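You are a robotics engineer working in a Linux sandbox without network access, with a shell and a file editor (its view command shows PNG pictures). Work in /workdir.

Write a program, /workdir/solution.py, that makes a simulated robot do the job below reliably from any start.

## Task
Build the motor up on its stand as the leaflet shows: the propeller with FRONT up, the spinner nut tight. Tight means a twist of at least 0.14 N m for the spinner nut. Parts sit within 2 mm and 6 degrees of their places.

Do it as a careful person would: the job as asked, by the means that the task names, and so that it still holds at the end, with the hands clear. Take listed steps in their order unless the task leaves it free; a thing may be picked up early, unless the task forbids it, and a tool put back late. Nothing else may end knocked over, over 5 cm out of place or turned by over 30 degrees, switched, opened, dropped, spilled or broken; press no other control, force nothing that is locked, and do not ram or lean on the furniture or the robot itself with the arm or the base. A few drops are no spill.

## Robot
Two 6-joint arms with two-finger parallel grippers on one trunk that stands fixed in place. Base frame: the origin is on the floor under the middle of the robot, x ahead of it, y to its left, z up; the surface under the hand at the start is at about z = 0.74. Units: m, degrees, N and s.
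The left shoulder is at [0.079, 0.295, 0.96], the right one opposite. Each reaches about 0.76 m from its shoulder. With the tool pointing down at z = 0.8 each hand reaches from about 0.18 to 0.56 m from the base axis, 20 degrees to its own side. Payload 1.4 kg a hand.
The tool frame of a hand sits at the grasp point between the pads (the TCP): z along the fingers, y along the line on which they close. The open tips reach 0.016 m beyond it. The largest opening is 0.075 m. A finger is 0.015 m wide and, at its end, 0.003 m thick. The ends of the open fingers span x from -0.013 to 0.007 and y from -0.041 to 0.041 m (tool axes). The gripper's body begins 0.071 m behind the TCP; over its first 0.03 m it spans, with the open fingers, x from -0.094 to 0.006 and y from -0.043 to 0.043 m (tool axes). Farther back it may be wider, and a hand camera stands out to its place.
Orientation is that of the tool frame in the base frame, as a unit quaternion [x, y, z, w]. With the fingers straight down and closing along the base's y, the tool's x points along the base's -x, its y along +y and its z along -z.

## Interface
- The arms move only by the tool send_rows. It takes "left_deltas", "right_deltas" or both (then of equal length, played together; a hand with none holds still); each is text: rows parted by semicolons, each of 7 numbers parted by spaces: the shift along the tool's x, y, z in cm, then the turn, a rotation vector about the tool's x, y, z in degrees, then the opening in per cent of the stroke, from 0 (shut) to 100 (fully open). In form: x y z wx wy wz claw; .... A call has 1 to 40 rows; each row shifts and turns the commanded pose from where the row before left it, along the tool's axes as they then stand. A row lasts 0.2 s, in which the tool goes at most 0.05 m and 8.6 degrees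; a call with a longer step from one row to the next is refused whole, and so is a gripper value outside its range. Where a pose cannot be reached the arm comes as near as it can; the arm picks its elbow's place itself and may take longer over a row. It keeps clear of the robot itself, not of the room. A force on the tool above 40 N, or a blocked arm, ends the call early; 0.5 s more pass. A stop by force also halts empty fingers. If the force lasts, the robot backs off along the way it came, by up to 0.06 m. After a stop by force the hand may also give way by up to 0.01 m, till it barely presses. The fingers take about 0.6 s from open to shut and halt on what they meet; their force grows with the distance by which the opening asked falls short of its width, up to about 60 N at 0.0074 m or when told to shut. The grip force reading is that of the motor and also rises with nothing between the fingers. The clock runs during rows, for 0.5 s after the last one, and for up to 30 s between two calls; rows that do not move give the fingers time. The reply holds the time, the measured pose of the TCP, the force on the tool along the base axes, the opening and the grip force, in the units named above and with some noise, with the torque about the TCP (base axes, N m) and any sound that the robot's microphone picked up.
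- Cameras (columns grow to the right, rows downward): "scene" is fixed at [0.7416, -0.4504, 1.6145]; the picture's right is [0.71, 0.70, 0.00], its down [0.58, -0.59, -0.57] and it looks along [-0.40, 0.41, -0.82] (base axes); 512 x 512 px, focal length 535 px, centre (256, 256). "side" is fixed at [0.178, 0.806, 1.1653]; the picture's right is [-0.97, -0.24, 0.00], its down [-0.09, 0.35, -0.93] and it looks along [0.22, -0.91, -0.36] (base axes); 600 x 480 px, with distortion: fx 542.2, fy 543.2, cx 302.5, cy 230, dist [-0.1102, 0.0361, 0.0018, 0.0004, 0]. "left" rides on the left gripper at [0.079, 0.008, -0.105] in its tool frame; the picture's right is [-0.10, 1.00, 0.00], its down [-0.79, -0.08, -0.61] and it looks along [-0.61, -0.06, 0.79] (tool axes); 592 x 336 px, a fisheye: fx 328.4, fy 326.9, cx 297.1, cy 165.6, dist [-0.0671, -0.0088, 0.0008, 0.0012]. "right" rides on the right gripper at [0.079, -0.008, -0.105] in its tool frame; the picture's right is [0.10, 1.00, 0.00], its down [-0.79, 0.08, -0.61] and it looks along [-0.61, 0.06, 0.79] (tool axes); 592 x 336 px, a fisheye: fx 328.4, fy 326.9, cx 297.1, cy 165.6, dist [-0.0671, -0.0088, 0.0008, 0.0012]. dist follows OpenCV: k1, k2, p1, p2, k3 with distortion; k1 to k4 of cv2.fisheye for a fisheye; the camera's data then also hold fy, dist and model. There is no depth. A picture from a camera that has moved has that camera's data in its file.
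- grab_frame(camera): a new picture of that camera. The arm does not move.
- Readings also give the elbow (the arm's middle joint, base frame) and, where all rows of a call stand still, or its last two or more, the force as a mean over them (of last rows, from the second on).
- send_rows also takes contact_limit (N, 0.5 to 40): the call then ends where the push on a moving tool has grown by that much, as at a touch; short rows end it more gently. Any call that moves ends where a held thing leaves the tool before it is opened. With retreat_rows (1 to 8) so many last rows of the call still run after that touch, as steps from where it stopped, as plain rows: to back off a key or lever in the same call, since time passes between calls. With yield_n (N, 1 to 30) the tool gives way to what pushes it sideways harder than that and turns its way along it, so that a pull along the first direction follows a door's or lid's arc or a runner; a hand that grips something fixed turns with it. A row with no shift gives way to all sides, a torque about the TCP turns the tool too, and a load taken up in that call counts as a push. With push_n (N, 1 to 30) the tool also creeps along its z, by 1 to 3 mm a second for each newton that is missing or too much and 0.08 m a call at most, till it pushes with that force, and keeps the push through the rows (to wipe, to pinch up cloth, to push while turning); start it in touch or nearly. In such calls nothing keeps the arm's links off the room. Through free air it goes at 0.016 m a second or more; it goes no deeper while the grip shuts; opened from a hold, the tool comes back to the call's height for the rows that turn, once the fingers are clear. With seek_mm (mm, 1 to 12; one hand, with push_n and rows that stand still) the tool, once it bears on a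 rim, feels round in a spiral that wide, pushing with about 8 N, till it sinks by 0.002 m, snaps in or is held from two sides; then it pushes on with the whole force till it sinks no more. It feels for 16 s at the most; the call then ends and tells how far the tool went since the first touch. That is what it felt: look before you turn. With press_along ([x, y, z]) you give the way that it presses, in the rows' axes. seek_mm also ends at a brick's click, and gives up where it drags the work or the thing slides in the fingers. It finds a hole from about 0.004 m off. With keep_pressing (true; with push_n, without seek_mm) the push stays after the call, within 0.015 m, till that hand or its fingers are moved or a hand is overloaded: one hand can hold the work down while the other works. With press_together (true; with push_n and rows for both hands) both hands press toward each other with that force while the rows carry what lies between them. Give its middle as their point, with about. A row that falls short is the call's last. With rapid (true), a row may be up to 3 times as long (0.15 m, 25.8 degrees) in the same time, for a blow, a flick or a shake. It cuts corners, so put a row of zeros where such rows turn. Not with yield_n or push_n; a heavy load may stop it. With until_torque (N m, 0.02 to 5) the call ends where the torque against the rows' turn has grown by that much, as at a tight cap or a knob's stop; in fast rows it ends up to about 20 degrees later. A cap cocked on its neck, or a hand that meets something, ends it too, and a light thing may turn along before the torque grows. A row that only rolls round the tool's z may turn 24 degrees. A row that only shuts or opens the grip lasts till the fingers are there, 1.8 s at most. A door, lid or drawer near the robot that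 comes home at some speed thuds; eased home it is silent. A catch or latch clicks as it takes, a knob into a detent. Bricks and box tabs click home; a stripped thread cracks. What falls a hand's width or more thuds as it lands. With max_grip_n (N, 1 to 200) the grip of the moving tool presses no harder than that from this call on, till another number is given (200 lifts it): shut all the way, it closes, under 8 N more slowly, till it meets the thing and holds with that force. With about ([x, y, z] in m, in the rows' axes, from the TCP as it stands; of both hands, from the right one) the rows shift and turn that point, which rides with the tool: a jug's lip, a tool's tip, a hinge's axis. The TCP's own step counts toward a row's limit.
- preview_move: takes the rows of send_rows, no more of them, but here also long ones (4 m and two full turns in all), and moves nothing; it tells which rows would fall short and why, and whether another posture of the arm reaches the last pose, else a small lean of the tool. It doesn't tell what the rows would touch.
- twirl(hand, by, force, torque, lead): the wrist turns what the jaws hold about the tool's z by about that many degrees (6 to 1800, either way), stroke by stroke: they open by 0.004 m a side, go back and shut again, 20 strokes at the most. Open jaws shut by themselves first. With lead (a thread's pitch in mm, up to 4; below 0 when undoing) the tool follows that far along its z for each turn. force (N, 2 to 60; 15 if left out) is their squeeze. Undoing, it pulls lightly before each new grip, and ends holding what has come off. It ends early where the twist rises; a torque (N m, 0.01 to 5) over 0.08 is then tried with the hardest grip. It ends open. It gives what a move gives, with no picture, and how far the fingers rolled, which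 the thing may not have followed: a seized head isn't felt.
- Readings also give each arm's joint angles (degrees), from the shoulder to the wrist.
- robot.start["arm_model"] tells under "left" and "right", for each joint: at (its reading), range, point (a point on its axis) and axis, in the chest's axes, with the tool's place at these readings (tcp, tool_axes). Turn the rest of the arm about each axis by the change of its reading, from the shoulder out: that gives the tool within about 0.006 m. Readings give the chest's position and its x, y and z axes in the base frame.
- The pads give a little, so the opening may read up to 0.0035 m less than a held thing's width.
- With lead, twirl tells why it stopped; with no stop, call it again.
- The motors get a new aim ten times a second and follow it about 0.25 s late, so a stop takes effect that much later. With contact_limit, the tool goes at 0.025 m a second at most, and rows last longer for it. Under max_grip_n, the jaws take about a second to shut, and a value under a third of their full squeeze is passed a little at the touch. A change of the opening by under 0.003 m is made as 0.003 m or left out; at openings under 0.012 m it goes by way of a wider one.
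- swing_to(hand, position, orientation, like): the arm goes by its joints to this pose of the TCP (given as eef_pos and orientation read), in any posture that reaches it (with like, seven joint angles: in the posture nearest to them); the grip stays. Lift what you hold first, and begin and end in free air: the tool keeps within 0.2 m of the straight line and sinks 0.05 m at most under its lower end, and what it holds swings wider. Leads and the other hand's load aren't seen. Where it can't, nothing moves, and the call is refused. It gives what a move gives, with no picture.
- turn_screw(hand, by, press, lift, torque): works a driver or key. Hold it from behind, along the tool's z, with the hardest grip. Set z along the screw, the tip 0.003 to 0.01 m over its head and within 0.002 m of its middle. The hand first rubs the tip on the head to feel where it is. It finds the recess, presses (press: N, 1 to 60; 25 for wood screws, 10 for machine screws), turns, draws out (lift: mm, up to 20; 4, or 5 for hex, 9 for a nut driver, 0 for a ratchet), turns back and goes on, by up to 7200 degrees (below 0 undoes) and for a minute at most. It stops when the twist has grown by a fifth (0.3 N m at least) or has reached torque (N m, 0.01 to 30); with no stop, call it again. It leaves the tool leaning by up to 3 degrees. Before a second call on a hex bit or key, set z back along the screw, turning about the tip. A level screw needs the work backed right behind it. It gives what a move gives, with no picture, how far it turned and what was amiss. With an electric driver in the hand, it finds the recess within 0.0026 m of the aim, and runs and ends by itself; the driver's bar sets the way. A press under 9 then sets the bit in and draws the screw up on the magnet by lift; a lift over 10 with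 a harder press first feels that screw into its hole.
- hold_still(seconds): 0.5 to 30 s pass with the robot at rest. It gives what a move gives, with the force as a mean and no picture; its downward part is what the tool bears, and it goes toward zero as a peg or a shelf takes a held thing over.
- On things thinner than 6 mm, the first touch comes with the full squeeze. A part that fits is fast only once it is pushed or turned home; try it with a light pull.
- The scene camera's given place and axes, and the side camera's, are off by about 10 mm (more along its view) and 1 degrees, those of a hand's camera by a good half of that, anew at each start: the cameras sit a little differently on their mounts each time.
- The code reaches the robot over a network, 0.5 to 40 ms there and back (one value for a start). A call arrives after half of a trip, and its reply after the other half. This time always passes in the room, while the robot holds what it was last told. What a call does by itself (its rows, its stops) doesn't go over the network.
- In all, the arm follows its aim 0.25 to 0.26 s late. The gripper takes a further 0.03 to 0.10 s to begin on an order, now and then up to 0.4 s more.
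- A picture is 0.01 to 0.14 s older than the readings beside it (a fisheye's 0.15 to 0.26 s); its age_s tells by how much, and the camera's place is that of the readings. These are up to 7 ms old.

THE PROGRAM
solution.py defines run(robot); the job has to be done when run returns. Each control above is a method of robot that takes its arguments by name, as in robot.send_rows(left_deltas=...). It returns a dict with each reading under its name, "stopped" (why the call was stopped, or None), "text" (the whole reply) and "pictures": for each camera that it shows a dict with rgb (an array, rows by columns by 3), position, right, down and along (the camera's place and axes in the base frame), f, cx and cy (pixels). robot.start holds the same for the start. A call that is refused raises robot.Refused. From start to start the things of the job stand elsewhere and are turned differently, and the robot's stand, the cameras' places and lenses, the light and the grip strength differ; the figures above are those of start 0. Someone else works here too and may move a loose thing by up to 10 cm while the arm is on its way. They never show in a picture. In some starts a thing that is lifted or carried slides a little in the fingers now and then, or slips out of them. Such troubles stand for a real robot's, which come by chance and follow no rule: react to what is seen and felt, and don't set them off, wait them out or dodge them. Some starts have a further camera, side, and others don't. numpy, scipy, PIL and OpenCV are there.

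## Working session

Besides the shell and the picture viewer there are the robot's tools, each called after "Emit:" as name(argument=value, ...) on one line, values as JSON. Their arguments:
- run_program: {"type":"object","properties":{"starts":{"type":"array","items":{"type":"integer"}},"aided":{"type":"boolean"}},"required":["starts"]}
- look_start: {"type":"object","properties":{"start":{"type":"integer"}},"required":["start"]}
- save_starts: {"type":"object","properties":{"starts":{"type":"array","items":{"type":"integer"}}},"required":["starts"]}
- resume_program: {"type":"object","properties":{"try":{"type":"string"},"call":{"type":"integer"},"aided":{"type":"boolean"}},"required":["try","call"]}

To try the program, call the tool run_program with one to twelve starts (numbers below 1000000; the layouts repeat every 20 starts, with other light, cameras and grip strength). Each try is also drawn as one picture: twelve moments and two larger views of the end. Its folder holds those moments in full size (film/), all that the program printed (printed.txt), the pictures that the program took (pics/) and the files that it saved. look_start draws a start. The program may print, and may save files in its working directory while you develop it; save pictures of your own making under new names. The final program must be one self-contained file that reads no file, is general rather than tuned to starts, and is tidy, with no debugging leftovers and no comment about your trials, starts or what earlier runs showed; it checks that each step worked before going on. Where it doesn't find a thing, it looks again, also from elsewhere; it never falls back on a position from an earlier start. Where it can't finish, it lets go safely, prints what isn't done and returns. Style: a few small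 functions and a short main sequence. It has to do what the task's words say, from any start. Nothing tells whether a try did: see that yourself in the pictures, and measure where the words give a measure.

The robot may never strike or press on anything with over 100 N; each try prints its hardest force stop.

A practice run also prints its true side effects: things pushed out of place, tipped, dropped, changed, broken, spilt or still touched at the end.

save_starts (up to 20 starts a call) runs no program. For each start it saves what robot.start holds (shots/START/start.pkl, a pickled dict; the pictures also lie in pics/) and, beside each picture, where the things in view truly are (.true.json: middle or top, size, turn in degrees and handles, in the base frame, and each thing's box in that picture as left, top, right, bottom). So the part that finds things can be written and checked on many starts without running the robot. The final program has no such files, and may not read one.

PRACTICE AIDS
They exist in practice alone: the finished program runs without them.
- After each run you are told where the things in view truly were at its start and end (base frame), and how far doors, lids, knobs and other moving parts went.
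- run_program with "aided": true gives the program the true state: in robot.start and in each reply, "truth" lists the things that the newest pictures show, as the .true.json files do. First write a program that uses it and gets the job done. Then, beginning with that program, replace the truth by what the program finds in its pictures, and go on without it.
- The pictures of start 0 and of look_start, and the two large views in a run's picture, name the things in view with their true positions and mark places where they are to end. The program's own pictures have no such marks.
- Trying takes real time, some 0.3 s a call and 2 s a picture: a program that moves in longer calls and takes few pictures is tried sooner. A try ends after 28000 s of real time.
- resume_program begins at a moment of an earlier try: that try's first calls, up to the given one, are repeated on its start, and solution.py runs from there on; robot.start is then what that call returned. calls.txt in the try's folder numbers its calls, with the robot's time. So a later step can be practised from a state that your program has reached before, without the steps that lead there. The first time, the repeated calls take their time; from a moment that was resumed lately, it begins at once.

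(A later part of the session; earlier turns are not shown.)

```bash
cd /workdir && ls && ls src dev && wc -l src/*.py && cat src/a_vision.py
```

```text
__pycache__
dev
pics
runs
shots
solution.py
src
src_022
start0
view
dev:
base0.py
base1.py
big.py
build.sh
cam0.py
dbg.py
fing.py
fit0.py
fits.py
grid0.py
kin0.py
mont.py
moved.py
n1.py
n2.py
n3.py
n4.py
n5.py
n6.py
n7.py
n8.py
plot.py
prof.py
prof2.py
reach.py
seg.sh
startposes.pkl
sum.sh
t1.py
t10.py
t11.py
t12.py
t2.py
t3.py
t4.py
t5.py
t6.py
t7.py
t8.py
t9.py
v4.pkl

src:
a_vision.py
b_arm.py
c_job.py
debug.py
x1.py
x2.py
x3.py
x4.py
x5.py
x6.py
x7.py
x8.py
x9.py
y0.py
y1.py
z_drop.py
   492 src/a_vision.py
   236 src/b_arm.py
   518 src/c_job.py
    32 src/debug.py
    23 src/x1.py
    32 src/x2.py
    88 src/x3.py
   102 src/x4.py
   100 src/x5.py
   112 src/x6.py
   107 src/x7.py
   108 src/x8.py
    19 src/x9.py
    29 src/y0.py
    36 src/y1.py
    18 src/z_drop.py
  2052 total
"""Builds the motor up on its stand: stator, bell, drive hub, backplate, propeller, washer, nut.

All places are in the board's frame: z = 0 on its top, x and y along its printed grid. The grid
tells the true pose of a hand camera in each picture, which corrects the arm's own readings.
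Lengths are in metres; poses are 4 x 4 matrices.
"""
from contextlib import contextmanager, suppress
from dataclasses import dataclass
from functools import cached_property

import cv2
import numpy as np
from scipy import ndimage
from scipy.spatial.transform import Rotation

log_fit = lambda *a: None  #DBG
MM = 0.001
GRID = 0.05
BOARD_HEIGHT = 0.752
UP = np.array([0.0, 0.0, 1.0])
PLAN_STEP = 0.003
PLAN = np.mgrid[0.18:0.72:PLAN_STEP, -0.6:0.6:PLAN_STEP]    # the part of the bench within the arms' reach


# ---------------------------------------------------------------- the parts

@dataclass(frozen=True)
class Shape:
    """A round thing, in mm above its foot."""
    name: str
    colour: str
    patch: tuple          # half length, half width and height of the patch of its colour
    pieces: tuple         # bottom first, each a convex stack of (radius, height) rings
    marks: tuple = ()     # rings that show on top faces
    rest: float = 0.0     # height of its foot where it is laid out (m)

    @property
    def radius(self):
        return max(r for r, _ in self.pieces[0]) * MM

    @property
    def height(self):
        return self.pieces[0][-1][1] * MM

    @property
    def top(self):
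        return self.pieces[-1][-1][1] * MM


BLADE, PEG = 0.14, 0.012
STAND = Shape('stand', 'grey', (55, 55, 8),
              (((25, 50), (25, 56)), ((10, 58),), ((7, 58), (7, 82.7), (6, 84))), ((3, 83.6),))
STATOR = Shape('stator', 'copper', (19, 19, 21),
               (((20.1, 2), (20.1, 20), (17.5, 21.7)),), ((11, 22), (7.2, 21.6)))
BELL = Shape('bell', 'red', (24, 24, 24),
             (((25, 0), (25, 27.5), (22.6, 30)), ((3.9, 30), (3.9, 66.2), (3.3, 67))), ((22.6, 30),))
HUB = Shape('drive hub', 'yellow', (12, 12, 7), (((13, 0), (13, 7.8)),), ((12.8, 8), (4.4, 7.8)), PEG)
BACKPLATE = Shape('backplate', 'blue', (22, 22, 4), (((23, 0), (23, 4.8)),), ((22.8, 5), (4.4, 4.8)), PEG)
PROPELLER = Shape('propeller', 'orange', (140, 11, 6), (((11.1, 0), (11.1, 10.5)),), ((11, 10.5), (4.2, 10.5)), PEG)
WASHER = Shape('washer', 'metal', (11, 11, 3), (((12, 0), (12, 3.8)),), ((11.9, 3.9), (4.5, 3.9)), PEG)
NUT = Shape('spinner nut', 'metal', (9, 9, 27),
            (((12.6, 0), (12.8, 12), (11.8, 21), (9.9, 27), (7.6, 31), (4.6, 34), (1.8, 35.4)),))


# ---------------------------------------------------------------- geometry

def unit(v):
    return v / (np.linalg.norm(v, axis=-1, keepdims=True) + 1e-12)


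def pose(position=(0, 0, 0), turn=(0, 0, 0)):
    """A pose from a position and a rotation vector or matrix."""
    result = np.eye(4)
    result[:3, :3] = turn if np.ndim(turn) == 2 else Rotation.from_rotvec(turn).as_matrix()
    result[:3, 3] = position
    return result


def inverse(a):
    return pose(-a[:3, 3] @ a[:3, :3], a[:3, :3].T)


def apply(a, points):
    return np.asarray(points) @ a[:3, :3].T + a[:3, 3]


def moved(a, shift=(0, 0, 0), turn=(0, 0, 0), about=None):
    """The pose turned about a point (its own origin if none is given), then shifted."""
    about = a[:3, 3] if about is None else np.asarray(about)
    return pose(about + shift, turn) @ pose(-about) @ a


def difference(a, b):
    """The shift and the rotation vector that take pose b to pose a."""
    return np.r_[a[:3, 3] - b[:3, 3], Rotation.from_matrix(a[:3, :3] @ b[:3, :3].T).as_rotvec()]


def yaw_of(direction):
    return np.degrees(np.arctan2(direction[1], direction[0]))


def facing(where, yaw):
    """The pose turned about its own z so that its x points toward yaw."""
    side = unit(np.cross(where[:3, 2], [np.cos(np.radians(yaw)), np.sin(np.radians(yaw)), 0]))
    return pose(where[:3, 3], np.column_stack([np.cross(side, where[:3, 2]), side, where[:3, 2]]))


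def is_near(where, point):
    return np.linalg.norm(where[:3, 3] - point) < 8 * MM


def maximise(score, spread, rounds=10, count=250):
    """Cross-entropy search around zero; score(candidates, fine) rates many candidates at once."""
    rng = np.random.default_rng(0)
    mean, cov = np.zeros(len(spread)), np.eye(len(spread))
    for step in range(rounds):
        tried = rng.multivariate_normal(mean, cov, count * (4 if step == 0 else 1))
        best = tried[np.argsort(-score(tried * spread, step >= rounds // 3))[:count // 10]]
        mean, cov = best.mean(0), 1.4 * np.cov(best.T) + 0.03 * cov
    return mean * spread


def displaced(points, moves, about):
    """The points under each of many moves (shift, rotation vector) about one point."""
    turns = Rotation.from_rotvec(moves[:, 3:]).as_matrix()
    return (points - about) @ turns.transpose(0, 2, 1) + (about + moves[:, :3])[:, None]


# ---------------------------------------------------------------- pictures

def sample(image, pixels):
    pixels = pixels.astype(np.float32)
    return cv2.remap(image, pixels[..., 0], pixels[..., 1], cv2.INTER_CUBIC)


def ramp(value, low, high):
    return np.clip((value - low) / (high - low), 0, 1)


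class View:
    """A picture of a hand's fisheye camera, with that camera's pose."""

    def __init__(self, picture):
        self.rgb = picture['rgb'].astype(np.float32)
        axes = np.column_stack([picture['right'], picture['down'], picture['along']])
        self.pose = pose(picture['position'], Rotation.from_matrix(axes).as_matrix())
        self.focal = np.array([picture['f'], picture.get('fy', picture['f'])])
        self.centre = np.array([picture['cx'], picture['cy']])
        self.lens = np.r_[np.asarray(picture['dist'])[::-1], 1.0]
        self.grippers = []    # (tool pose, opening) of the hands that may hide things
        self.on_grid = False

    def project(self, points):
        local = (points - self.pose[:3, 3]) @ self.pose[:3, :3]
        off_axis = np.hypot(local[..., 0], local[..., 1]) + 1e-12
        angle = np.minimum(np.arctan2(off_axis, local[..., 2]), 1.5)
        scale = angle * np.polyval(self.lens, angle ** 2) / off_axis
        return local[..., :2] * scale[..., None] * self.focal + self.centre

    def rays(self, pixels):
        """Unit directions in the camera's axes."""
        flat = (pixels - self.centre) / self.focal
        angle = bent = np.linalg.norm(flat, axis=-1, keepdims=True)
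        for _ in range(8):
            angle = bent / np.polyval(self.lens, angle ** 2)
        return np.concatenate([unit(flat) * np.sin(angle), np.cos(angle)], -1)

    def shows(self, points):
        """Which points lie in the picture and not behind a gripper."""
        pixels = self.project(points)
        seen = np.all((pixels > 3) & (pixels < np.array(self.rgb.shape[1::-1]) - 4), axis=-1)
        sight = points[:, None] + unit(self.pose[:3, 3] - points)[:, None] * (
            np.linalg.norm(self.pose[:3, 3] - points, axis=1)[:, None] * np.linspace(0, 0.95, 120) ** 2)[..., None]
        for tool, opening in self.grippers:
            seen &= ~in_gripper(apply(inverse(tool), sight), opening).any(1)
        return seen

    @cached_property
    def tints(self):
        """Logarithms of red, of blue over green and of brightness, all relative to the board's."""
        r, g, b = np.log(cv2.GaussianBlur(self.rgb, (0, 0), 1.2) + 4).transpose(2, 0, 1)
        board = (2 * g - r - b > 0.25) & (g > r) & (g > b) & (g > 3.6)
        return [t - np.median(t[board] if board.any() else t) for t in (r - g, b - g, g)]

    @cached_property
    def colours(self):
        """For each colour, how much each pixel has it (0 to 1)."""
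        red, blue, light = self.tints
        grey = ramp(red + blue, 0.08, 0.25) * ramp(red, 0.75, 0.55) * ramp(blue - red, 0.2, 0.08)
        warm = ramp(red, 0.55, 0.75) * ramp(red, 1.6, 1.35) * ramp(blue, 0.1, -0.1)
        return {
            'green': ramp(np.hypot(red, blue), 0.22, 0.12) * ramp(light, -1.0, -0.7),
            'grey': grey,
            'metal': grey * ramp(light, -0.45, -0.15),
            'red': ramp(red, 0.8, 1.1) * ramp(blue, -0.35, -0.15),
            'orange': warm,
            'copper': warm,
            'yellow': ramp(red, 0.15, 0.3) * ramp(red, 0.8, 0.65) * ramp(blue, -0.25, -0.45),
            'blue': ramp(blue, 0.38, 0.52) * ramp(red, 0.4, 0.25),
        }

    @cached_property
    def edges(self):
        """Coarse and fine maps of edge strength, as vectors at twice the edge normal's angle."""
        gx, gy = (ndimage.gaussian_filter(self.rgb, (0.9, 0.9, 0), order=o) for o in ((0, 1, 0), (1, 0, 0)))
        doubled = np.dstack([(gx * gx - gy * gy).sum(2), (2 * gx * gy).sum(2)])
        strength = np.sqrt(np.linalg.norm(doubled, axis=2))
        around = cv2.GaussianBlur(strength, (0, 0), 4) + 1.5 * np.median(strength)
        fine = unit(doubled) * np.sqrt(strength / around)[..., None] / 1.5
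        return cv2.GaussianBlur(fine, (0, 0), 1.5), fine


def in_gripper(points, opening):
    """Which points (tool axes) lie in a finger or the gripper's body, with a little margin."""
    x, y, back = points[..., 0], np.abs(points[..., 1]) - opening / 2, 0.017 - points[..., 2]
    finger = (back > 0) & (x > -0.008 - 0.72 * back) & (y > -0.0005) & (y < 0.004 + 0.1 * back + 4 * back ** 2)
    body = (back > 0.078) & (x > -0.12)
    return (finger | body) & (x < 0.008) & (y < 0.026) & (back < 0.25)


# ---------------------------------------------------------------- the camera on its mount

FINGER_OUTLINE = np.array([(-37.8, 0, -29), (-6.2, 0, 16), (6.9, 0, 16), (6.9, 2.7, 16),
                           (6.7, 7.3, -9.7), (6.7, 13.5, -25)]) * MM


def find_mount(view, nominal, opening):
    """The camera's true pose in the tool's frame, from the outline of the dark fingers."""
    view.pose = nominal
    points, ahead = [], []
    for side in (-1, 1):
        corners = (FINGER_OUTLINE + [0, opening / 2, 0]) * [1, side, 1]
        for a, b, count in zip(corners, corners[1:], (16, 6, 4, 10, 10)):
            points += [a + (b - a) * (i + 0.5) / count for i in range(count)]
            ahead += [unit(b - a) * side * 1e-4] * count
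    points = np.array(points)
    normals = unit(view.project(points + ahead) - view.project(points))[:, ::-1] * [1, -1]
    slopes = [np.dstack([ndimage.gaussian_filter(view.rgb[..., 1], blur, order=o) for o in ((0, 1), (1, 0))])
              for blur in (2.5, 0.9)]
    slopes = [s / np.sqrt(np.linalg.norm(s, axis=2, keepdims=True) + 0.5) for s in slopes]

    def score(moves, fine):
        pixels = view.project(displaced(points, moves, np.zeros(3)))
        return (sample(slopes[fine], pixels) * normals).sum(-1).mean(1) - 100 * (moves[:, 3:] ** 2).sum(1)

    move = maximise(score, np.array([8, 5, 8, 5, 5, 5]) * 1e-3, rounds=14, count=1000)
    return inverse(pose(move[:3], move[3:])) @ nominal


# ---------------------------------------------------------------- the camera over the grid

def grid_points(view):
    """Pixels on the board's thin bright lines, their normals and their weights."""
    grey = np.log(view.rgb @ np.float32([0.3, 0.55, 0.15]) + 8)
    gx, gy, gxx, gyy, gxy = (ndimage.gaussian_filter(grey, 1.2, order=o)
                             for o in ((0, 1), (1, 0), (0, 2), (2, 0), (1, 1)))
    split = np.hypot((gxx - gyy) / 2, gxy)
    bend = split - (gxx + gyy) / 2
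    angle = 0.5 * np.arctan2(-2 * gxy, gyy - gxx)
    normal = np.dstack([np.cos(angle), np.sin(angle)])
    to_crest = normal * ((gx * normal[..., 0] + gy * normal[..., 1]) / np.maximum(bend, 1e-9))[..., None]
    board = ndimage.binary_erosion(view.colours['green'] > 0.3, iterations=4)
    noise = np.median(split[board]) if board.any() else 1.0
    crest = board & (np.abs(to_crest).max(2) <= 0.5) & (bend > 4 * noise) & (split > 1.8 * noise)
    return np.argwhere(crest)[:, ::-1] + to_crest[crest], normal[crest], np.minimum(bend[crest] / noise / 10, 1)


def on_board(camera, rays):
    """Where rays (camera axes) meet the board's plane."""
    world = rays @ camera[:3, :3].T
    return camera[:2, 3] - world[:, :2] * camera[2, 3] / np.minimum(world[:, 2:], -1e-3)


def search_grid(camera, rays, across, pivot):
    """A rough camera pose from one that is some degrees off: the one that makes the lines most regular."""
    def waves(moves):
        turns = Rotation.from_rotvec(moves[:, :3]).as_matrix()
        eye = pivot + turns @ (camera[:3, 3] - pivot) + moves[:, 3:] * UP
        world = rays @ (turns @ camera[:3, :3]).transpose(0, 2, 1)
        place = eye[:, across] - world[:, np.arange(len(rays)), across] * eye[:, 2:] / np.minimum(world[..., 2], -1e-3)
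        return np.exp(2j * np.pi * place / GRID) @ np.eye(2)[across]

    move = maximise(lambda moves, _: np.abs(waves(moves)).sum(1), np.array([0.05, 0.05, 0.05, 0.008]), 6, 1000)
    shift = -np.angle(waves(move[None])[0]) * GRID / (2 * np.pi)
    return moved(camera, np.r_[shift, move[3]], move[:3], pivot)


def fit_grid(view, pivot, rough):
    """Corrects view.pose by the grid. Returns how sure that is (an information matrix), or None."""
    pixels, normals, weights = grid_points(view)
    rays = view.rays(pixels)
    places = on_board(view.pose, rays)
    along = np.abs(unit(on_board(view.pose, view.rays(pixels + normals[:, ::-1] * [1, -1])) - places))
    across = along.argmin(1)
    pixel_size = np.abs(on_board(view.pose, view.rays(pixels + normals)) - places)[np.arange(len(rays)), across]
    usable = (along.min(1) < 0.42) & (pixel_size < 0.003) & (pixel_size > 1e-5)
    if usable.sum() < 150:
        return None
    rays, across, pixel_size, weights = (a[usable] for a in (rays, across, pixel_size, weights))
    some = slice(None, None, len(rays) // 400 + 1)
    camera = search_grid(view.pose, rays[some], across[some], pivot) if rough else view.pose

    def misses(move):
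        place = on_board(moved(camera, move[:3], move[3:], pivot), rays)[np.arange(len(rays)), across]
        return ((place + GRID / 2) % GRID - GRID / 2) / pixel_size

    move = np.zeros(6)
    for width in (20, 16, 12, 9, 6, 4, 3, 2, 1.5, 1.5, 1.5):
        miss = misses(move)
        slope = np.column_stack([misses(move + step) - miss for step in np.eye(6) * 1e-6]) / 1e-6
        weight = weights * ramp((miss / width) ** 2, 1, 0) ** 2 * (np.abs(slope).max(1) < 1e5)
        information = slope.T @ (slope * weight[:, None])
        move -= np.linalg.solve(information + 1e4 * width * np.eye(6), slope.T @ (weight * miss))
    hits = np.abs(misses(move)) < 1
    view.stats = (len(hits), round(hits.mean(), 2), np.bincount(across[hits], minlength=2))  #DBG
    if hits.mean() < 0.55 or np.bincount(across[hits], minlength=2).min() < 30:
        return None
    view.pose, view.on_grid = moved(camera, move[:3], move[3:], pivot), True
    return information


# ---------------------------------------------------------------- parts in pictures

def ring(radius, height, count=72):
    angle = np.linspace(0, 2 * np.pi, count, endpoint=False)
    return np.column_stack([radius * np.cos(angle), radius * np.sin(angle), np.full(count, height)]) * MM


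def resampled(loop, spacing):
    """Evenly spaced points along a closed loop."""
    loop = np.vstack([loop, loop[:1]])
    length = np.r_[0, np.cumsum(np.linalg.norm(np.diff(loop, axis=0), axis=1))]
    at = np.linspace(0, length[-1], max(12, int(length[-1] / spacing)), endpoint=False)
    return np.column_stack([np.interp(at, length, column) for column in loop.T])


class Outline:
    """The edges that a shape at about a given pose shows in a view."""

    def __init__(self, shape, view, where, spacing=1.2 * MM):
        self.shape, self.view, self.about = shape, view, apply(where, UP * shape.height / 2)
        loops, hulls = [], []
        for piece in shape.pieces:
            points = apply(where, np.vstack([ring(*r) for r in piece]))
            pixels = view.project(points).astype(np.float32)
            order = cv2.convexHull(pixels, returnPoints=False)[:, 0]
            loops.append((points[order], piece[-1][1]))
            hulls.append((pixels[order], piece[-1][1]))
        loops += [(apply(where, ring(*mark)), mark[1]) for mark in shape.marks]
        rows = []
        for index, (loop, top) in enumerate(loops):
            points = resampled(loop, spacing)
            pixels = view.project(points)
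            normals = unit(np.roll(pixels, -1, 0) - np.roll(pixels, 1, 0))[:, ::-1] * [1, -1]
            free = [all(cv2.pointPolygonTest(hull, tuple(p), False) < 0 for hull, high in hulls if high > top + 1)
                    for p in pixels]
            rows.append(np.column_stack([points, normals, np.full(len(points), index)])[free])
        rows = np.vstack(rows)
        seen = view.shows(rows[:, :3])
        self.share = seen.mean()
        self.points, self.normals, self.rim = rows[seen, :3], rows[seen, 3:5], rows[seen, 5] == 0

    def rate(self, moves, fine):
        """For each move, how well the edges fit and how well the colour does."""
        pixels = self.view.project(displaced(self.points, moves, self.about))
        nx, ny = self.normals.T
        edge = (sample(self.view.edges[fine], pixels) * np.column_stack([nx * nx - ny * ny, 2 * nx * ny])).sum(-1)
        colour, rim = self.view.colours[self.shape.colour], pixels[:, self.rim]
        middle = rim.mean(1, keepdims=True)
        inside = sum(sample(colour, middle + (rim - middle) * k).mean(1) for k in (0.5, 0.8)) / 2
        outside = sample(colour, middle + (rim - middle) * 1.25).mean(1)
        return edge.mean(1), inside - (outside if self.shape is not STAND else 0.3)


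def outlines(shape, views, where, **options):
    found = [Outline(shape, view, where, **options) for view in views]
    return [o for o in found if o.share > 0.3 and o.rim.sum() > 5]


def rating(seen, moves, fine, colour_weight):
    rates = [o.rate(moves, fine) for o in seen]
    return np.average([edge + colour_weight * colour for edge, colour in rates], 0, [o.share for o in seen])


def refine(shape, views, where, spread):
    """The best pose near the given one, and its (edge, colour) fit.

    spread: how far off the given one may be, in mm sideways, mm in height and degrees of tilt.
    """
    side, up, tilt = spread[0] * MM, spread[1] * MM, np.radians(spread[2])
    spread = np.array([side, side, up, tilt, tilt, 0])
    for limit in (np.inf, 1):
        seen = outlines(shape, views, where)
        if not seen:
            return where, np.zeros(2)
        move = maximise(lambda moves, fine: rating(seen, moves, fine or limit == 1, 0.1 if fine else 0.6),
                        np.minimum(spread, limit * np.array([MM, MM, MM, 0.03, 0.03, 1])))
        where = moved(where, move[:3], move[3:], seen[0].about)
    return where, np.average([o.rate(move[None], True) for o in seen], 0, [o.share for o in seen])[:, 0]


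def footprints(shape):
    """Filters for a plan of the bench that answer to the shape's patch, one for each way that it may lie."""
    length, width, _ = shape.patch
    x, y = np.mgrid[-55:56, -55:56] * PLAN_STEP / MM
    for angle in np.radians(range(0, 180, 4 if length > width else 180)):
        u, v = x * np.cos(angle) + y * np.sin(angle), y * np.cos(angle) - x * np.sin(angle)
        inside, gap, near = (np.hypot(u / (length + more), v / (width + more)) < 1 for more in (0, 9, 18))
        yield inside / inside.sum() - 2 * (near ^ gap) / (near ^ gap).sum()


def patches(shape, views, rest, count):
    """The places on the bench where the views agree best on a patch of the shape's colour and size."""
    plan = np.dstack([*PLAN, np.full(PLAN.shape[1:], rest + shape.patch[2] * MM)])
    votes, voters = 0, 0.5
    for view in views:
        coarse = plan[2::4, 2::4]
        seen = view.shows(coarse.reshape(-1, 3)).reshape(coarse.shape[:2])
        seen = cv2.resize(seen.astype(float), plan.shape[1::-1]) > 0.99
        votes, voters = votes + sample(view.colours[shape.colour], view.project(plan)) * seen, voters + seen
    votes = ndimage.white_tophat(votes / voters, int(3 * shape.patch[0] * MM / PLAN_STEP) + 4)
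    answer = np.max([cv2.filter2D(votes, -1, kernel) for kernel in footprints(shape)], axis=0)
    peaks = answer == ndimage.maximum_filter(answer, 15)
    return [pose([x, y, rest]) for x, y, _ in plan[peaks][np.argsort(-answer[peaks])[:count]]]


def merit(fit, count):
    """How good an (edge, colour) fit over so many views is."""
    return (fit[0] + 0.2 * fit[1]) * ramp(fit[1], 0.0, 0.08) * count / (count + 0.5)


def candidates(shape, views, rest, taken):
    """The likeliest poses of a thing that stands at a height, away from the places taken, with their merits."""
    steps = np.arange(-3 - shape.patch[1] // 6, 4 + shape.patch[1] // 6) * 2 * MM
    moves = np.array([(x, y, 0, 0, 0, 0) for x in steps for y in steps])
    rough = []
    for where in patches(shape, views, rest, 20):
        seen = outlines(shape, views, where, spacing=3 * MM)
        if seen and all(np.linalg.norm((where - other)[:2, 3]) > 0.02 for other in taken):
            rates = rating(seen, moves, False, 0.2)
            rough.append((rates.max(), moved(where, moves[rates.argmax(), :3])))
    for _, where in sorted(rough, key=lambda r: -r[0])[:4]:
        where, fit = refine(shape, views, where, (3, 0, 0))
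        count = len(outlines(shape, views, where, spacing=3 * MM))
        if merit(fit, count) > 0.3: log_fit('find', shape, [o.view for o in outlines(shape, views, where)], where, fit)  #DBG
        yield merit(fit, count), where


def find(shape, views, taken):
    """Where the views show a thing, on its peg or on the board. None if they don't."""
    found = [candidate for rest in {shape.rest, 0} for candidate in candidates(shape, views, rest, taken)]
    best, where = max(found, key=lambda candidate: candidate[0], default=(0, None))
    return with_yaw(shape, views, where) if best > 0.3 else None


def pinpoint(shape, views, near):
    """The pose of a loose part in close views: level, leaning or on its side. None if they don't show it."""
    def best(guesses, spread):
        return max((refine(shape, views, guess, spread) for guess in guesses), key=lambda result: result[1][0])

    x, y, _ = apply(near, UP * shape.height / 2)
    where, fit = best([pose([x, y, z]) for z in {shape.rest, 0}], (3, 0, 0))
    log_fit('locate', shape, views, where, fit)  #DBG
    guesses = [where]
    if fit[0] < 0.55 and fit[1] > 0.1:
        lean = 1.65 if shape.rest == 0 else 0.4
        guesses += [moved(where, turn=axis * lean, about=apply(where, UP * shape.height / 2))
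                    for axis in unit(ring(1, 0, 8))]
    leaning, better = best(guesses, (4, 5, 12))
    log_fit('leaning', shape, views, leaning, better)  #DBG
    if better[0] > fit[0] + 0.12:
        where, fit = leaning, better
    return with_yaw(shape, views, where) if merit(fit, len(views)) > 0.35 else None


def with_yaw(shape, views, where):
    """A part's pose; the propeller's is turned so that its x lies along the blades."""
    if shape is not PROPELLER:
        return where
    points = np.stack([apply(where, ring(r, 5, 360)) for r in np.linspace(25, 0.95 * BLADE / MM, 12)], axis=1)
    votes = sum((sample(view.colours['orange'], view.project(points))
                 * view.shows(points.reshape(-1, 3)).reshape(360, -1)).sum(1) for view in views)
    turn = ndimage.gaussian_filter1d(votes[:180] + votes[180:], 6, mode='wrap').argmax()
    return where @ pose(turn=UP * np.radians(turn))


def shows_front(view, where):
    """Whether the word FRONT darkens one side of the top of the propeller's hub."""
    x, y = np.mgrid[-6:6:25j, 6:8.6:6j] * MM
    bands = [apply(where, np.dstack([x, y * side, np.full(x.shape, PROPELLER.height)])) for side in (1, -1)]
    darker, lighter = sorted(sample(view.rgb[..., 0], view.project(band)).mean() for band in bands)
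    return darker < 0.94 * lighter
```

```bash
cd /workdir && cat src/b_arm.py && cat src/debug.py && cat dev/build.sh
```

```text
# ---------------------------------------------------------------- the arms

JOINTS = [0, 1, 3, 4, 5, 6]
FRICTION = np.radians([0.3, 0.75, 0.55, 0.42, 0.42, 0.38])    # how far each joint trails its aim
PLAY = np.radians([0.2, 0.08, 0.08, 0.08, 0.1, 0.1])          # and how far it may stand from its reading
STIFFNESS = np.array([80, 80, 80, 40, 10, 10])                # N m for each radian
LEAST_ELBOW = np.radians(32)
STROKE = 0.075


class Trouble(Exception):
    """A step did not work."""


class Kinematics:
    def __init__(self, model, chest):
        self.home = np.radians(model['at'])[JOINTS]
        self.limits = np.radians(np.array(model['range'])[JOINTS] + [3, -3])
        self.limits[2, 0] = LEAST_ELBOW
        self.points = np.array(model['point'])[JOINTS] + chest
        self.axes = unit(np.array(model['axis'])[JOINTS])
        self.tool = pose(model['tcp'] + chest, Rotation.from_matrix(np.transpose(model['tool_axes'])).as_matrix())

    def forward(self, joints):
        """The tool's pose and its Jacobian."""
        chain, axes, points = np.eye(4), [], []
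        turns = Rotation.from_rotvec(self.axes * (joints - self.home)[:, None]).as_matrix()
        for turn, axis, point in zip(turns, self.axes, self.points):
            axes.append(chain[:3, :3] @ axis)
            points.append(apply(chain, point))
            chain = chain @ pose(point - turn @ point, turn)
        tool = chain @ self.tool
        return tool, np.hstack([np.cross(axes, tool[:3, 3] - points), axes]).T

    def solve(self, target, joints):
        """The joints that come nearest to a pose, and whether they reach it."""
        weights = np.array([1, 1, 1, 0.15, 0.15, 0.15])
        for _ in range(40):
            tool, jacobian = self.forward(joints)
            miss, jacobian = difference(target, tool) * weights, jacobian * weights[:, None]
            if np.abs(miss).max() < 1e-5:
                return joints, True
            pull = jacobian.T @ miss
            jacobian = jacobian * np.where(pull > 0, joints < self.limits[:, 1], joints > self.limits[:, 0])
            step = np.linalg.solve(jacobian.T @ jacobian + 1e-5 * np.eye(6), jacobian.T @ miss)
            joints = np.clip(joints + step / max(1, np.abs(step).max() / 0.3), *self.limits.T)
        return joints, False


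class Arm:
    """One arm, moved in the board's frame. Each picture of the grid improves its calibration."""

    def __init__(self, robot, side):
        self.robot, self.side = robot, side
        ARMS.append(self)  #DBG
        self.chain = Kinematics(robot.start['arm_model'][side], np.array(robot.start['chest position']))
        self.base, self.offsets = pose(-UP * BOARD_HEIGHT), np.zeros(6)
        self.doubt = np.diag(np.r_[[0.03] * 6, 0.03, 0.03, 0.005, [0.01] * 3] ** 2)
        self.heading, self.opening = np.zeros(6), STROKE
        self.held = None    # the pose of a held part in the tool's frame
        self.read(robot.start)
        self.aim = self.joints
        self.commanded = self.chain.forward(self.joints)[0]
        view = View(robot.start['pictures'][side])
        self.mount = find_mount(view, inverse(self.commanded) @ view.pose, self.width)
        self.calibrate(view)

    def read(self, reply):
        self.reply, self.width = reply, reply[f'{self.side}_gripper_width']
        joints = np.radians(reply[f'{self.side}_joint angles'])[JOINTS]
        tool, jacobian = self.chain.forward(joints)
        self.joints = joints + np.linalg.pinv(jacobian[:3]) @ (reply[f'{self.side}_eef_pos'] - tool[:3, 3])

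    def tool_at(self, joints):
        return self.base @ self.chain.forward(joints + self.offsets)[0]

    @property
    def tool(self):
        return self.tool_at(self.joints)

    @property
    def part(self):
        return self.tool @ self.held

    def holding(self, where):
        """The tool's pose that puts the held part there."""
        return where @ inverse(self.held)

    def joints_for(self, target, near):
        self.chain.limits += self.offsets[:, None]
        joints, reached = self.chain.solve(inverse(self.base) @ target, near + self.offsets)
        self.chain.limits -= self.offsets[:, None]
        return joints - self.offsets, reached

    def reaches(self, *targets):
        return all(self.joints_for(target, self.chain.home)[1] for target in targets)

    @property
    def shoulder(self):
        return apply(self.base, self.chain.points[0])

    @property
    def drift(self):
        """How far the tool is from where the robot reads it."""
        return (self.tool - self.chain.forward(self.joints)[0])[:3, 3]

    @property
    def miss(self):
        """How far the tool is from its aim."""
        return np.linalg.norm((self.tool - self.tool_at(self.aim))[:3, 3])

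    @property
    def twist(self):
        return self.reply[f'{self.side}_ft_torque'][2]

    def bearing(self, point):
        return yaw_of(point - self.shoulder)

    def calibrate(self, view):
        """Places a picture by the grid and lets a Kalman filter learn the arm's errors from it."""
        tool = self.tool
        lever = np.cross(np.eye(3), tool[:3, 3] - self.shoulder).T
        slope = np.hstack([self.chain.forward(self.joints + self.offsets)[1],
                           np.block([[np.eye(3), lever], [np.zeros((3, 3)), np.eye(3)]])])
        expected = slope @ self.doubt @ slope.T
        view.pose = tool @ self.mount
        information = fit_grid(view, tool[:3, 3], rough=np.trace(expected[3:, 3:]) > 0.02 ** 2)
        if information is not None:
            miss = difference(view.pose @ inverse(self.mount), tool)
            noise = 4 * np.linalg.inv(information) + np.diag(np.r_[[1e-4] * 3, [1e-3] * 3] ** 2)
            gain = self.doubt @ slope.T @ np.linalg.inv(expected + noise)
            change = gain @ miss
            self.doubt = self.doubt - gain @ slope @ self.doubt
            self.offsets = self.offsets + change[:6]
            self.base = moved(self.base, change[6:9], change[9:], self.shoulder)
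            log('  grid', self.side, view.stats[:2], 'miss', mmdeg(miss), 'sd', np.sqrt(np.diag(noise))[:3] * 1e3)  #DBG
        else:  #DBG
            log('  NO GRID', self.side, getattr(view, 'stats', None))  #DBG
        view.pose = self.tool @ self.mount
        view.grippers = [(self.tool, self.width)]
        keep(view, self)  #DBG
        return view

    def look(self):
        reply = self.robot.grab_frame(camera=self.side)
        note_truth(reply)  #DBG
        return self.calibrate(View(reply['pictures'][self.side]))

    def row(self, step):
        return ' '.join(f'{v:.2f}' for v in (*step[:3] * 100, *np.degrees(step[3:]), 100 * self.opening / STROKE))

    def allows(self, *targets):
        """Whether the robot would take this way, which it does not if it comes too near itself."""
        poses = [self.commanded] + [self.chain.forward(self.joints_for(t, self.aim)[0])[0] for t in targets]
        rows = [self.row(difference(inverse(a) @ b, np.eye(4))) for a, b in zip(poses, poses[1:])]
        log('PREVIEW', self.robot.preview_move(**{f'{self.side}_deltas': '; '.join(rows)})['text'])  #DBG
        return 'short' not in self.robot.preview_move(**{f'{self.side}_deltas': '; '.join(rows)})['text']

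    def send(self, commands, **options):
        """Sends joint positions as rows and waits for the arm to come to rest."""
        rows = []
        for joints in [*commands, commands[-1], commands[-1]]:
            step = difference(inverse(self.commanded) @ self.chain.forward(joints)[0], np.eye(4))
            step /= max(1, np.linalg.norm(step[:3]) / 0.049, np.linalg.norm(step[3:]) / np.radians(8.4))
            step = np.r_[step[:3].round(4), np.radians(np.degrees(step[3:]).round(1))]
            self.commanded = self.commanded @ pose(step[:3], step[3:])
            rows.append(self.row(step))
        self.doubt[:6, :6] += np.diag(PLAY ** 2)
        for first in range(0, len(rows), 40):
            self.read(self.robot.send_rows(**{f'{self.side}_deltas': '; '.join(rows[first:first + 40])}, **options))
            log_move(self, len(rows), options)  #DBG
            if self.reply['stopped'] or 'out of reach' in self.reply['text']:
                log('STOPPED', self.reply['text'].split('\n')[-1:], self.reply['stopped'])  #DBG
                self.aim, self.heading = self.joints, np.zeros(6)
                self.catch_up(1)
                raise Trouble(self.reply['stopped'] or f'the {self.side} arm cannot go there')

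    def catch_up(self, share):
        """In free air: lets the next move make up for a share of what the last one missed."""
        self.commanded = self.chain.forward(self.aim + self.heading * FRICTION + share * (self.joints - self.aim))[0]

    def line(self, targets, speed):
        """Joint positions, one a row, along straight lines through the poses."""
        path = [self.aim]
        for target in targets:
            start = self.tool_at(path[-1])
            way = difference(target, start)
            count = int(max(np.linalg.norm(way[:3]) / (0.2 * speed), np.linalg.norm(way[3:]) / 0.1)) + 1
            for share in np.arange(1, count + 1) / count:
                path.append(self.joints_for(moved(start, way[:3] * share, way[3:] * share), path[-1])[0])
        return path[1:]

    def move(self, *targets, speed=0.15, **options):
        """Goes along straight lines, each joint's aim leading it by its friction."""
        commands = []
        for joints in self.line(targets, speed):
            self.heading = np.clip(self.heading + 6 * (joints - self.aim) / FRICTION, -1, 1)
            self.aim = joints
            commands.append(joints + self.heading * FRICTION)
        self.send(commands, **options)
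        if self.miss > 6 * MM and not options:
            self.catch_up(ramp(self.miss, 6 * MM, 20 * MM))

    def wiggle(self, target, speed=0.05, size=2.3, press=0):
        """Goes a short way while shaking the joints less and less, which frees them of their friction.

        Once there, the fingertips press down with so many newtons.
        """
        path = self.line([target], speed)
        sizes = np.r_[[size] * len(path), np.linspace(size, 0.8, 7), 0]
        shaking = np.outer(sizes * (-1) ** np.arange(len(sizes))[::-1], FRICTION * [1, -1, 1, -1, 1, 1])
        tool, jacobian = self.chain.forward(path[-1])
        give = np.r_[-UP, np.cross(tool[:3, :3] @ TIP, -UP)] @ jacobian / STIFFNESS
        pressing = np.outer(ramp(np.arange(len(sizes)), len(path) - 1, len(path) + 2), press * give)
        self.aim, self.heading = path[-1], np.zeros(6)
        self.send(np.array(path + path[-1:] * 8) + shaking + pressing)

    def settle(self, target, tries=1):
        """Goes a short way through free air, as exactly as it can."""
        for _ in range(tries):
            self.wiggle(target)
            if self.miss > 18 * MM:
                raise Trouble(f'something is in the way of the {self.side} hand')
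            self.catch_up(np.clip(self.miss / (3 * MM), 0.3, 0.8))
            if self.miss < 1 * MM:
                break

    def grip(self, opening, **options):
        """Opens or shuts the fingers and waits until they are there or press on something."""
        self.opening = min(opening, STROKE)
        for _ in range(3):
            self.send([self.aim + self.heading * FRICTION], **options)
            if abs(self.width - self.opening) < 2 * MM or (not opening and self.reply[f'{self.side}_finger_force'] > 10):
                break
import pickle, time, sys  #DBG
np.set_printoptions(precision=2, suppress=True, linewidth=200)  #DBG
KEPT, TRUTH, LOGF, FITS = [], {}, [], []  #DBG
def log(*a):  #DBG
    if not LOGF: LOGF.append(open('log.txt', 'w'))  #DBG
    print(*[round(float(x), 3) if isinstance(x, (float, np.floating)) else x for x in a], file=LOGF[0], flush=True)  #DBG
def mmdeg(d): return np.r_[d[:3] * 1e3, np.degrees(d[3:])]  #DBG
def note_truth(r):  #DBG
    for t in r.get('truth', []): TRUTH[t['name']] = t  #DBG
def keep(view, arm):  #DBG
    view.index = len(KEPT); log('  view', view.index)  #DBG
    KEPT.append(dict(rgb=view.rgb.astype(np.uint8), pose=view.pose, focal=view.focal, centre=view.centre, lens=view.lens, grippers=view.grippers, on_grid=view.on_grid, side=arm.side, mount=arm.mount, motors=arm.joints, truth=dict(TRUTH), t=arm.reply['t']))  #DBG
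def log_move(arm, n, options):  #DBG
    r, s = arm.reply, arm.side  #DBG
    extra = [l for l in r['text'].split('\n') if not l.startswith(('t:', 'left_', 'right_', 'chest', 'left joints', 'right joints'))]  #DBG
    log('  t', r['t'], s[0], n, sys._getframe(2).f_code.co_name, options or '', 'at', arm.tool[:3, 3] * 1e3, 'err', mmdeg(difference(arm.tool, arm.tool_at(arm.aim))), 'F', r.get(s + '_mean force', r[s + '_wrist_force']), 'M', r[s + '_ft_torque'], 'w', arm.width * 1e3, r[s + '_finger_force'], extra or '')  #DBG
NAMES = {'stand': 'motor stand', 'stator': 'wound stator', 'bell': 'motor bell', 'drive hub': 'drive hub', 'backplate': 'spinner backplate', 'propeller': 'large propeller', 'washer': 'propeller washer', 'spinner nut': 'spinner nut'}  #DBG
ARMS = []  #DBG
def true_place(shape):  #DBG
    if NAMES[shape.name] not in TRUTH or 'motor board' not in TRUTH: return None  #DBG
    t, b = TRUTH[NAMES[shape.name]], np.array(TRUTH['motor board']['centre'][:2])  #DBG
    drift = (ARMS[0].tool - ARMS[0].chain.forward(ARMS[0].joints)[0])[:2, 3]  #DBG
    return np.r_[np.array(t['centre'][:2]) + np.round((b + drift) / GRID) * GRID - b, t['foot_top_z'][0] - .752], t['tilt'], t['yaw']  #DBG
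def log_fit(tag, shape, views, where, fit):  #DBG
    FITS.append((tag, shape.name, [v.index for v in views], where, fit))  #DBG
    t = true_place(shape)  #DBG
    log(' FIT', tag, shape.name, [v.index for v in views], (where[:3, 3] * 1e3).round(1), 'tilt', np.degrees(where[:2, 2]).round(), 'fit', fit, *(('ERR', ((where[:3, 3] - t[0]) * 1e3).round(1), 'true tilt', t[1], 'yaw', t[2]) if t else ()))  #DBG
def dump():  #DBG
    for k in KEPT: k['rgb'] = cv2.imencode('.png', k['rgb'])[1]  #DBG
    pickle.dump((KEPT, FITS), open('views.pkl', 'wb'))  #DBG
AHEAD = {}  #DBG
def test_drop(arm, step): pass  #DBG
#!/bin/sh
cd /workdir/src && cat a_vision.py debug.py b_arm.py "$@" > ../solution.py && python3 -m py_compile ../solution.py
```

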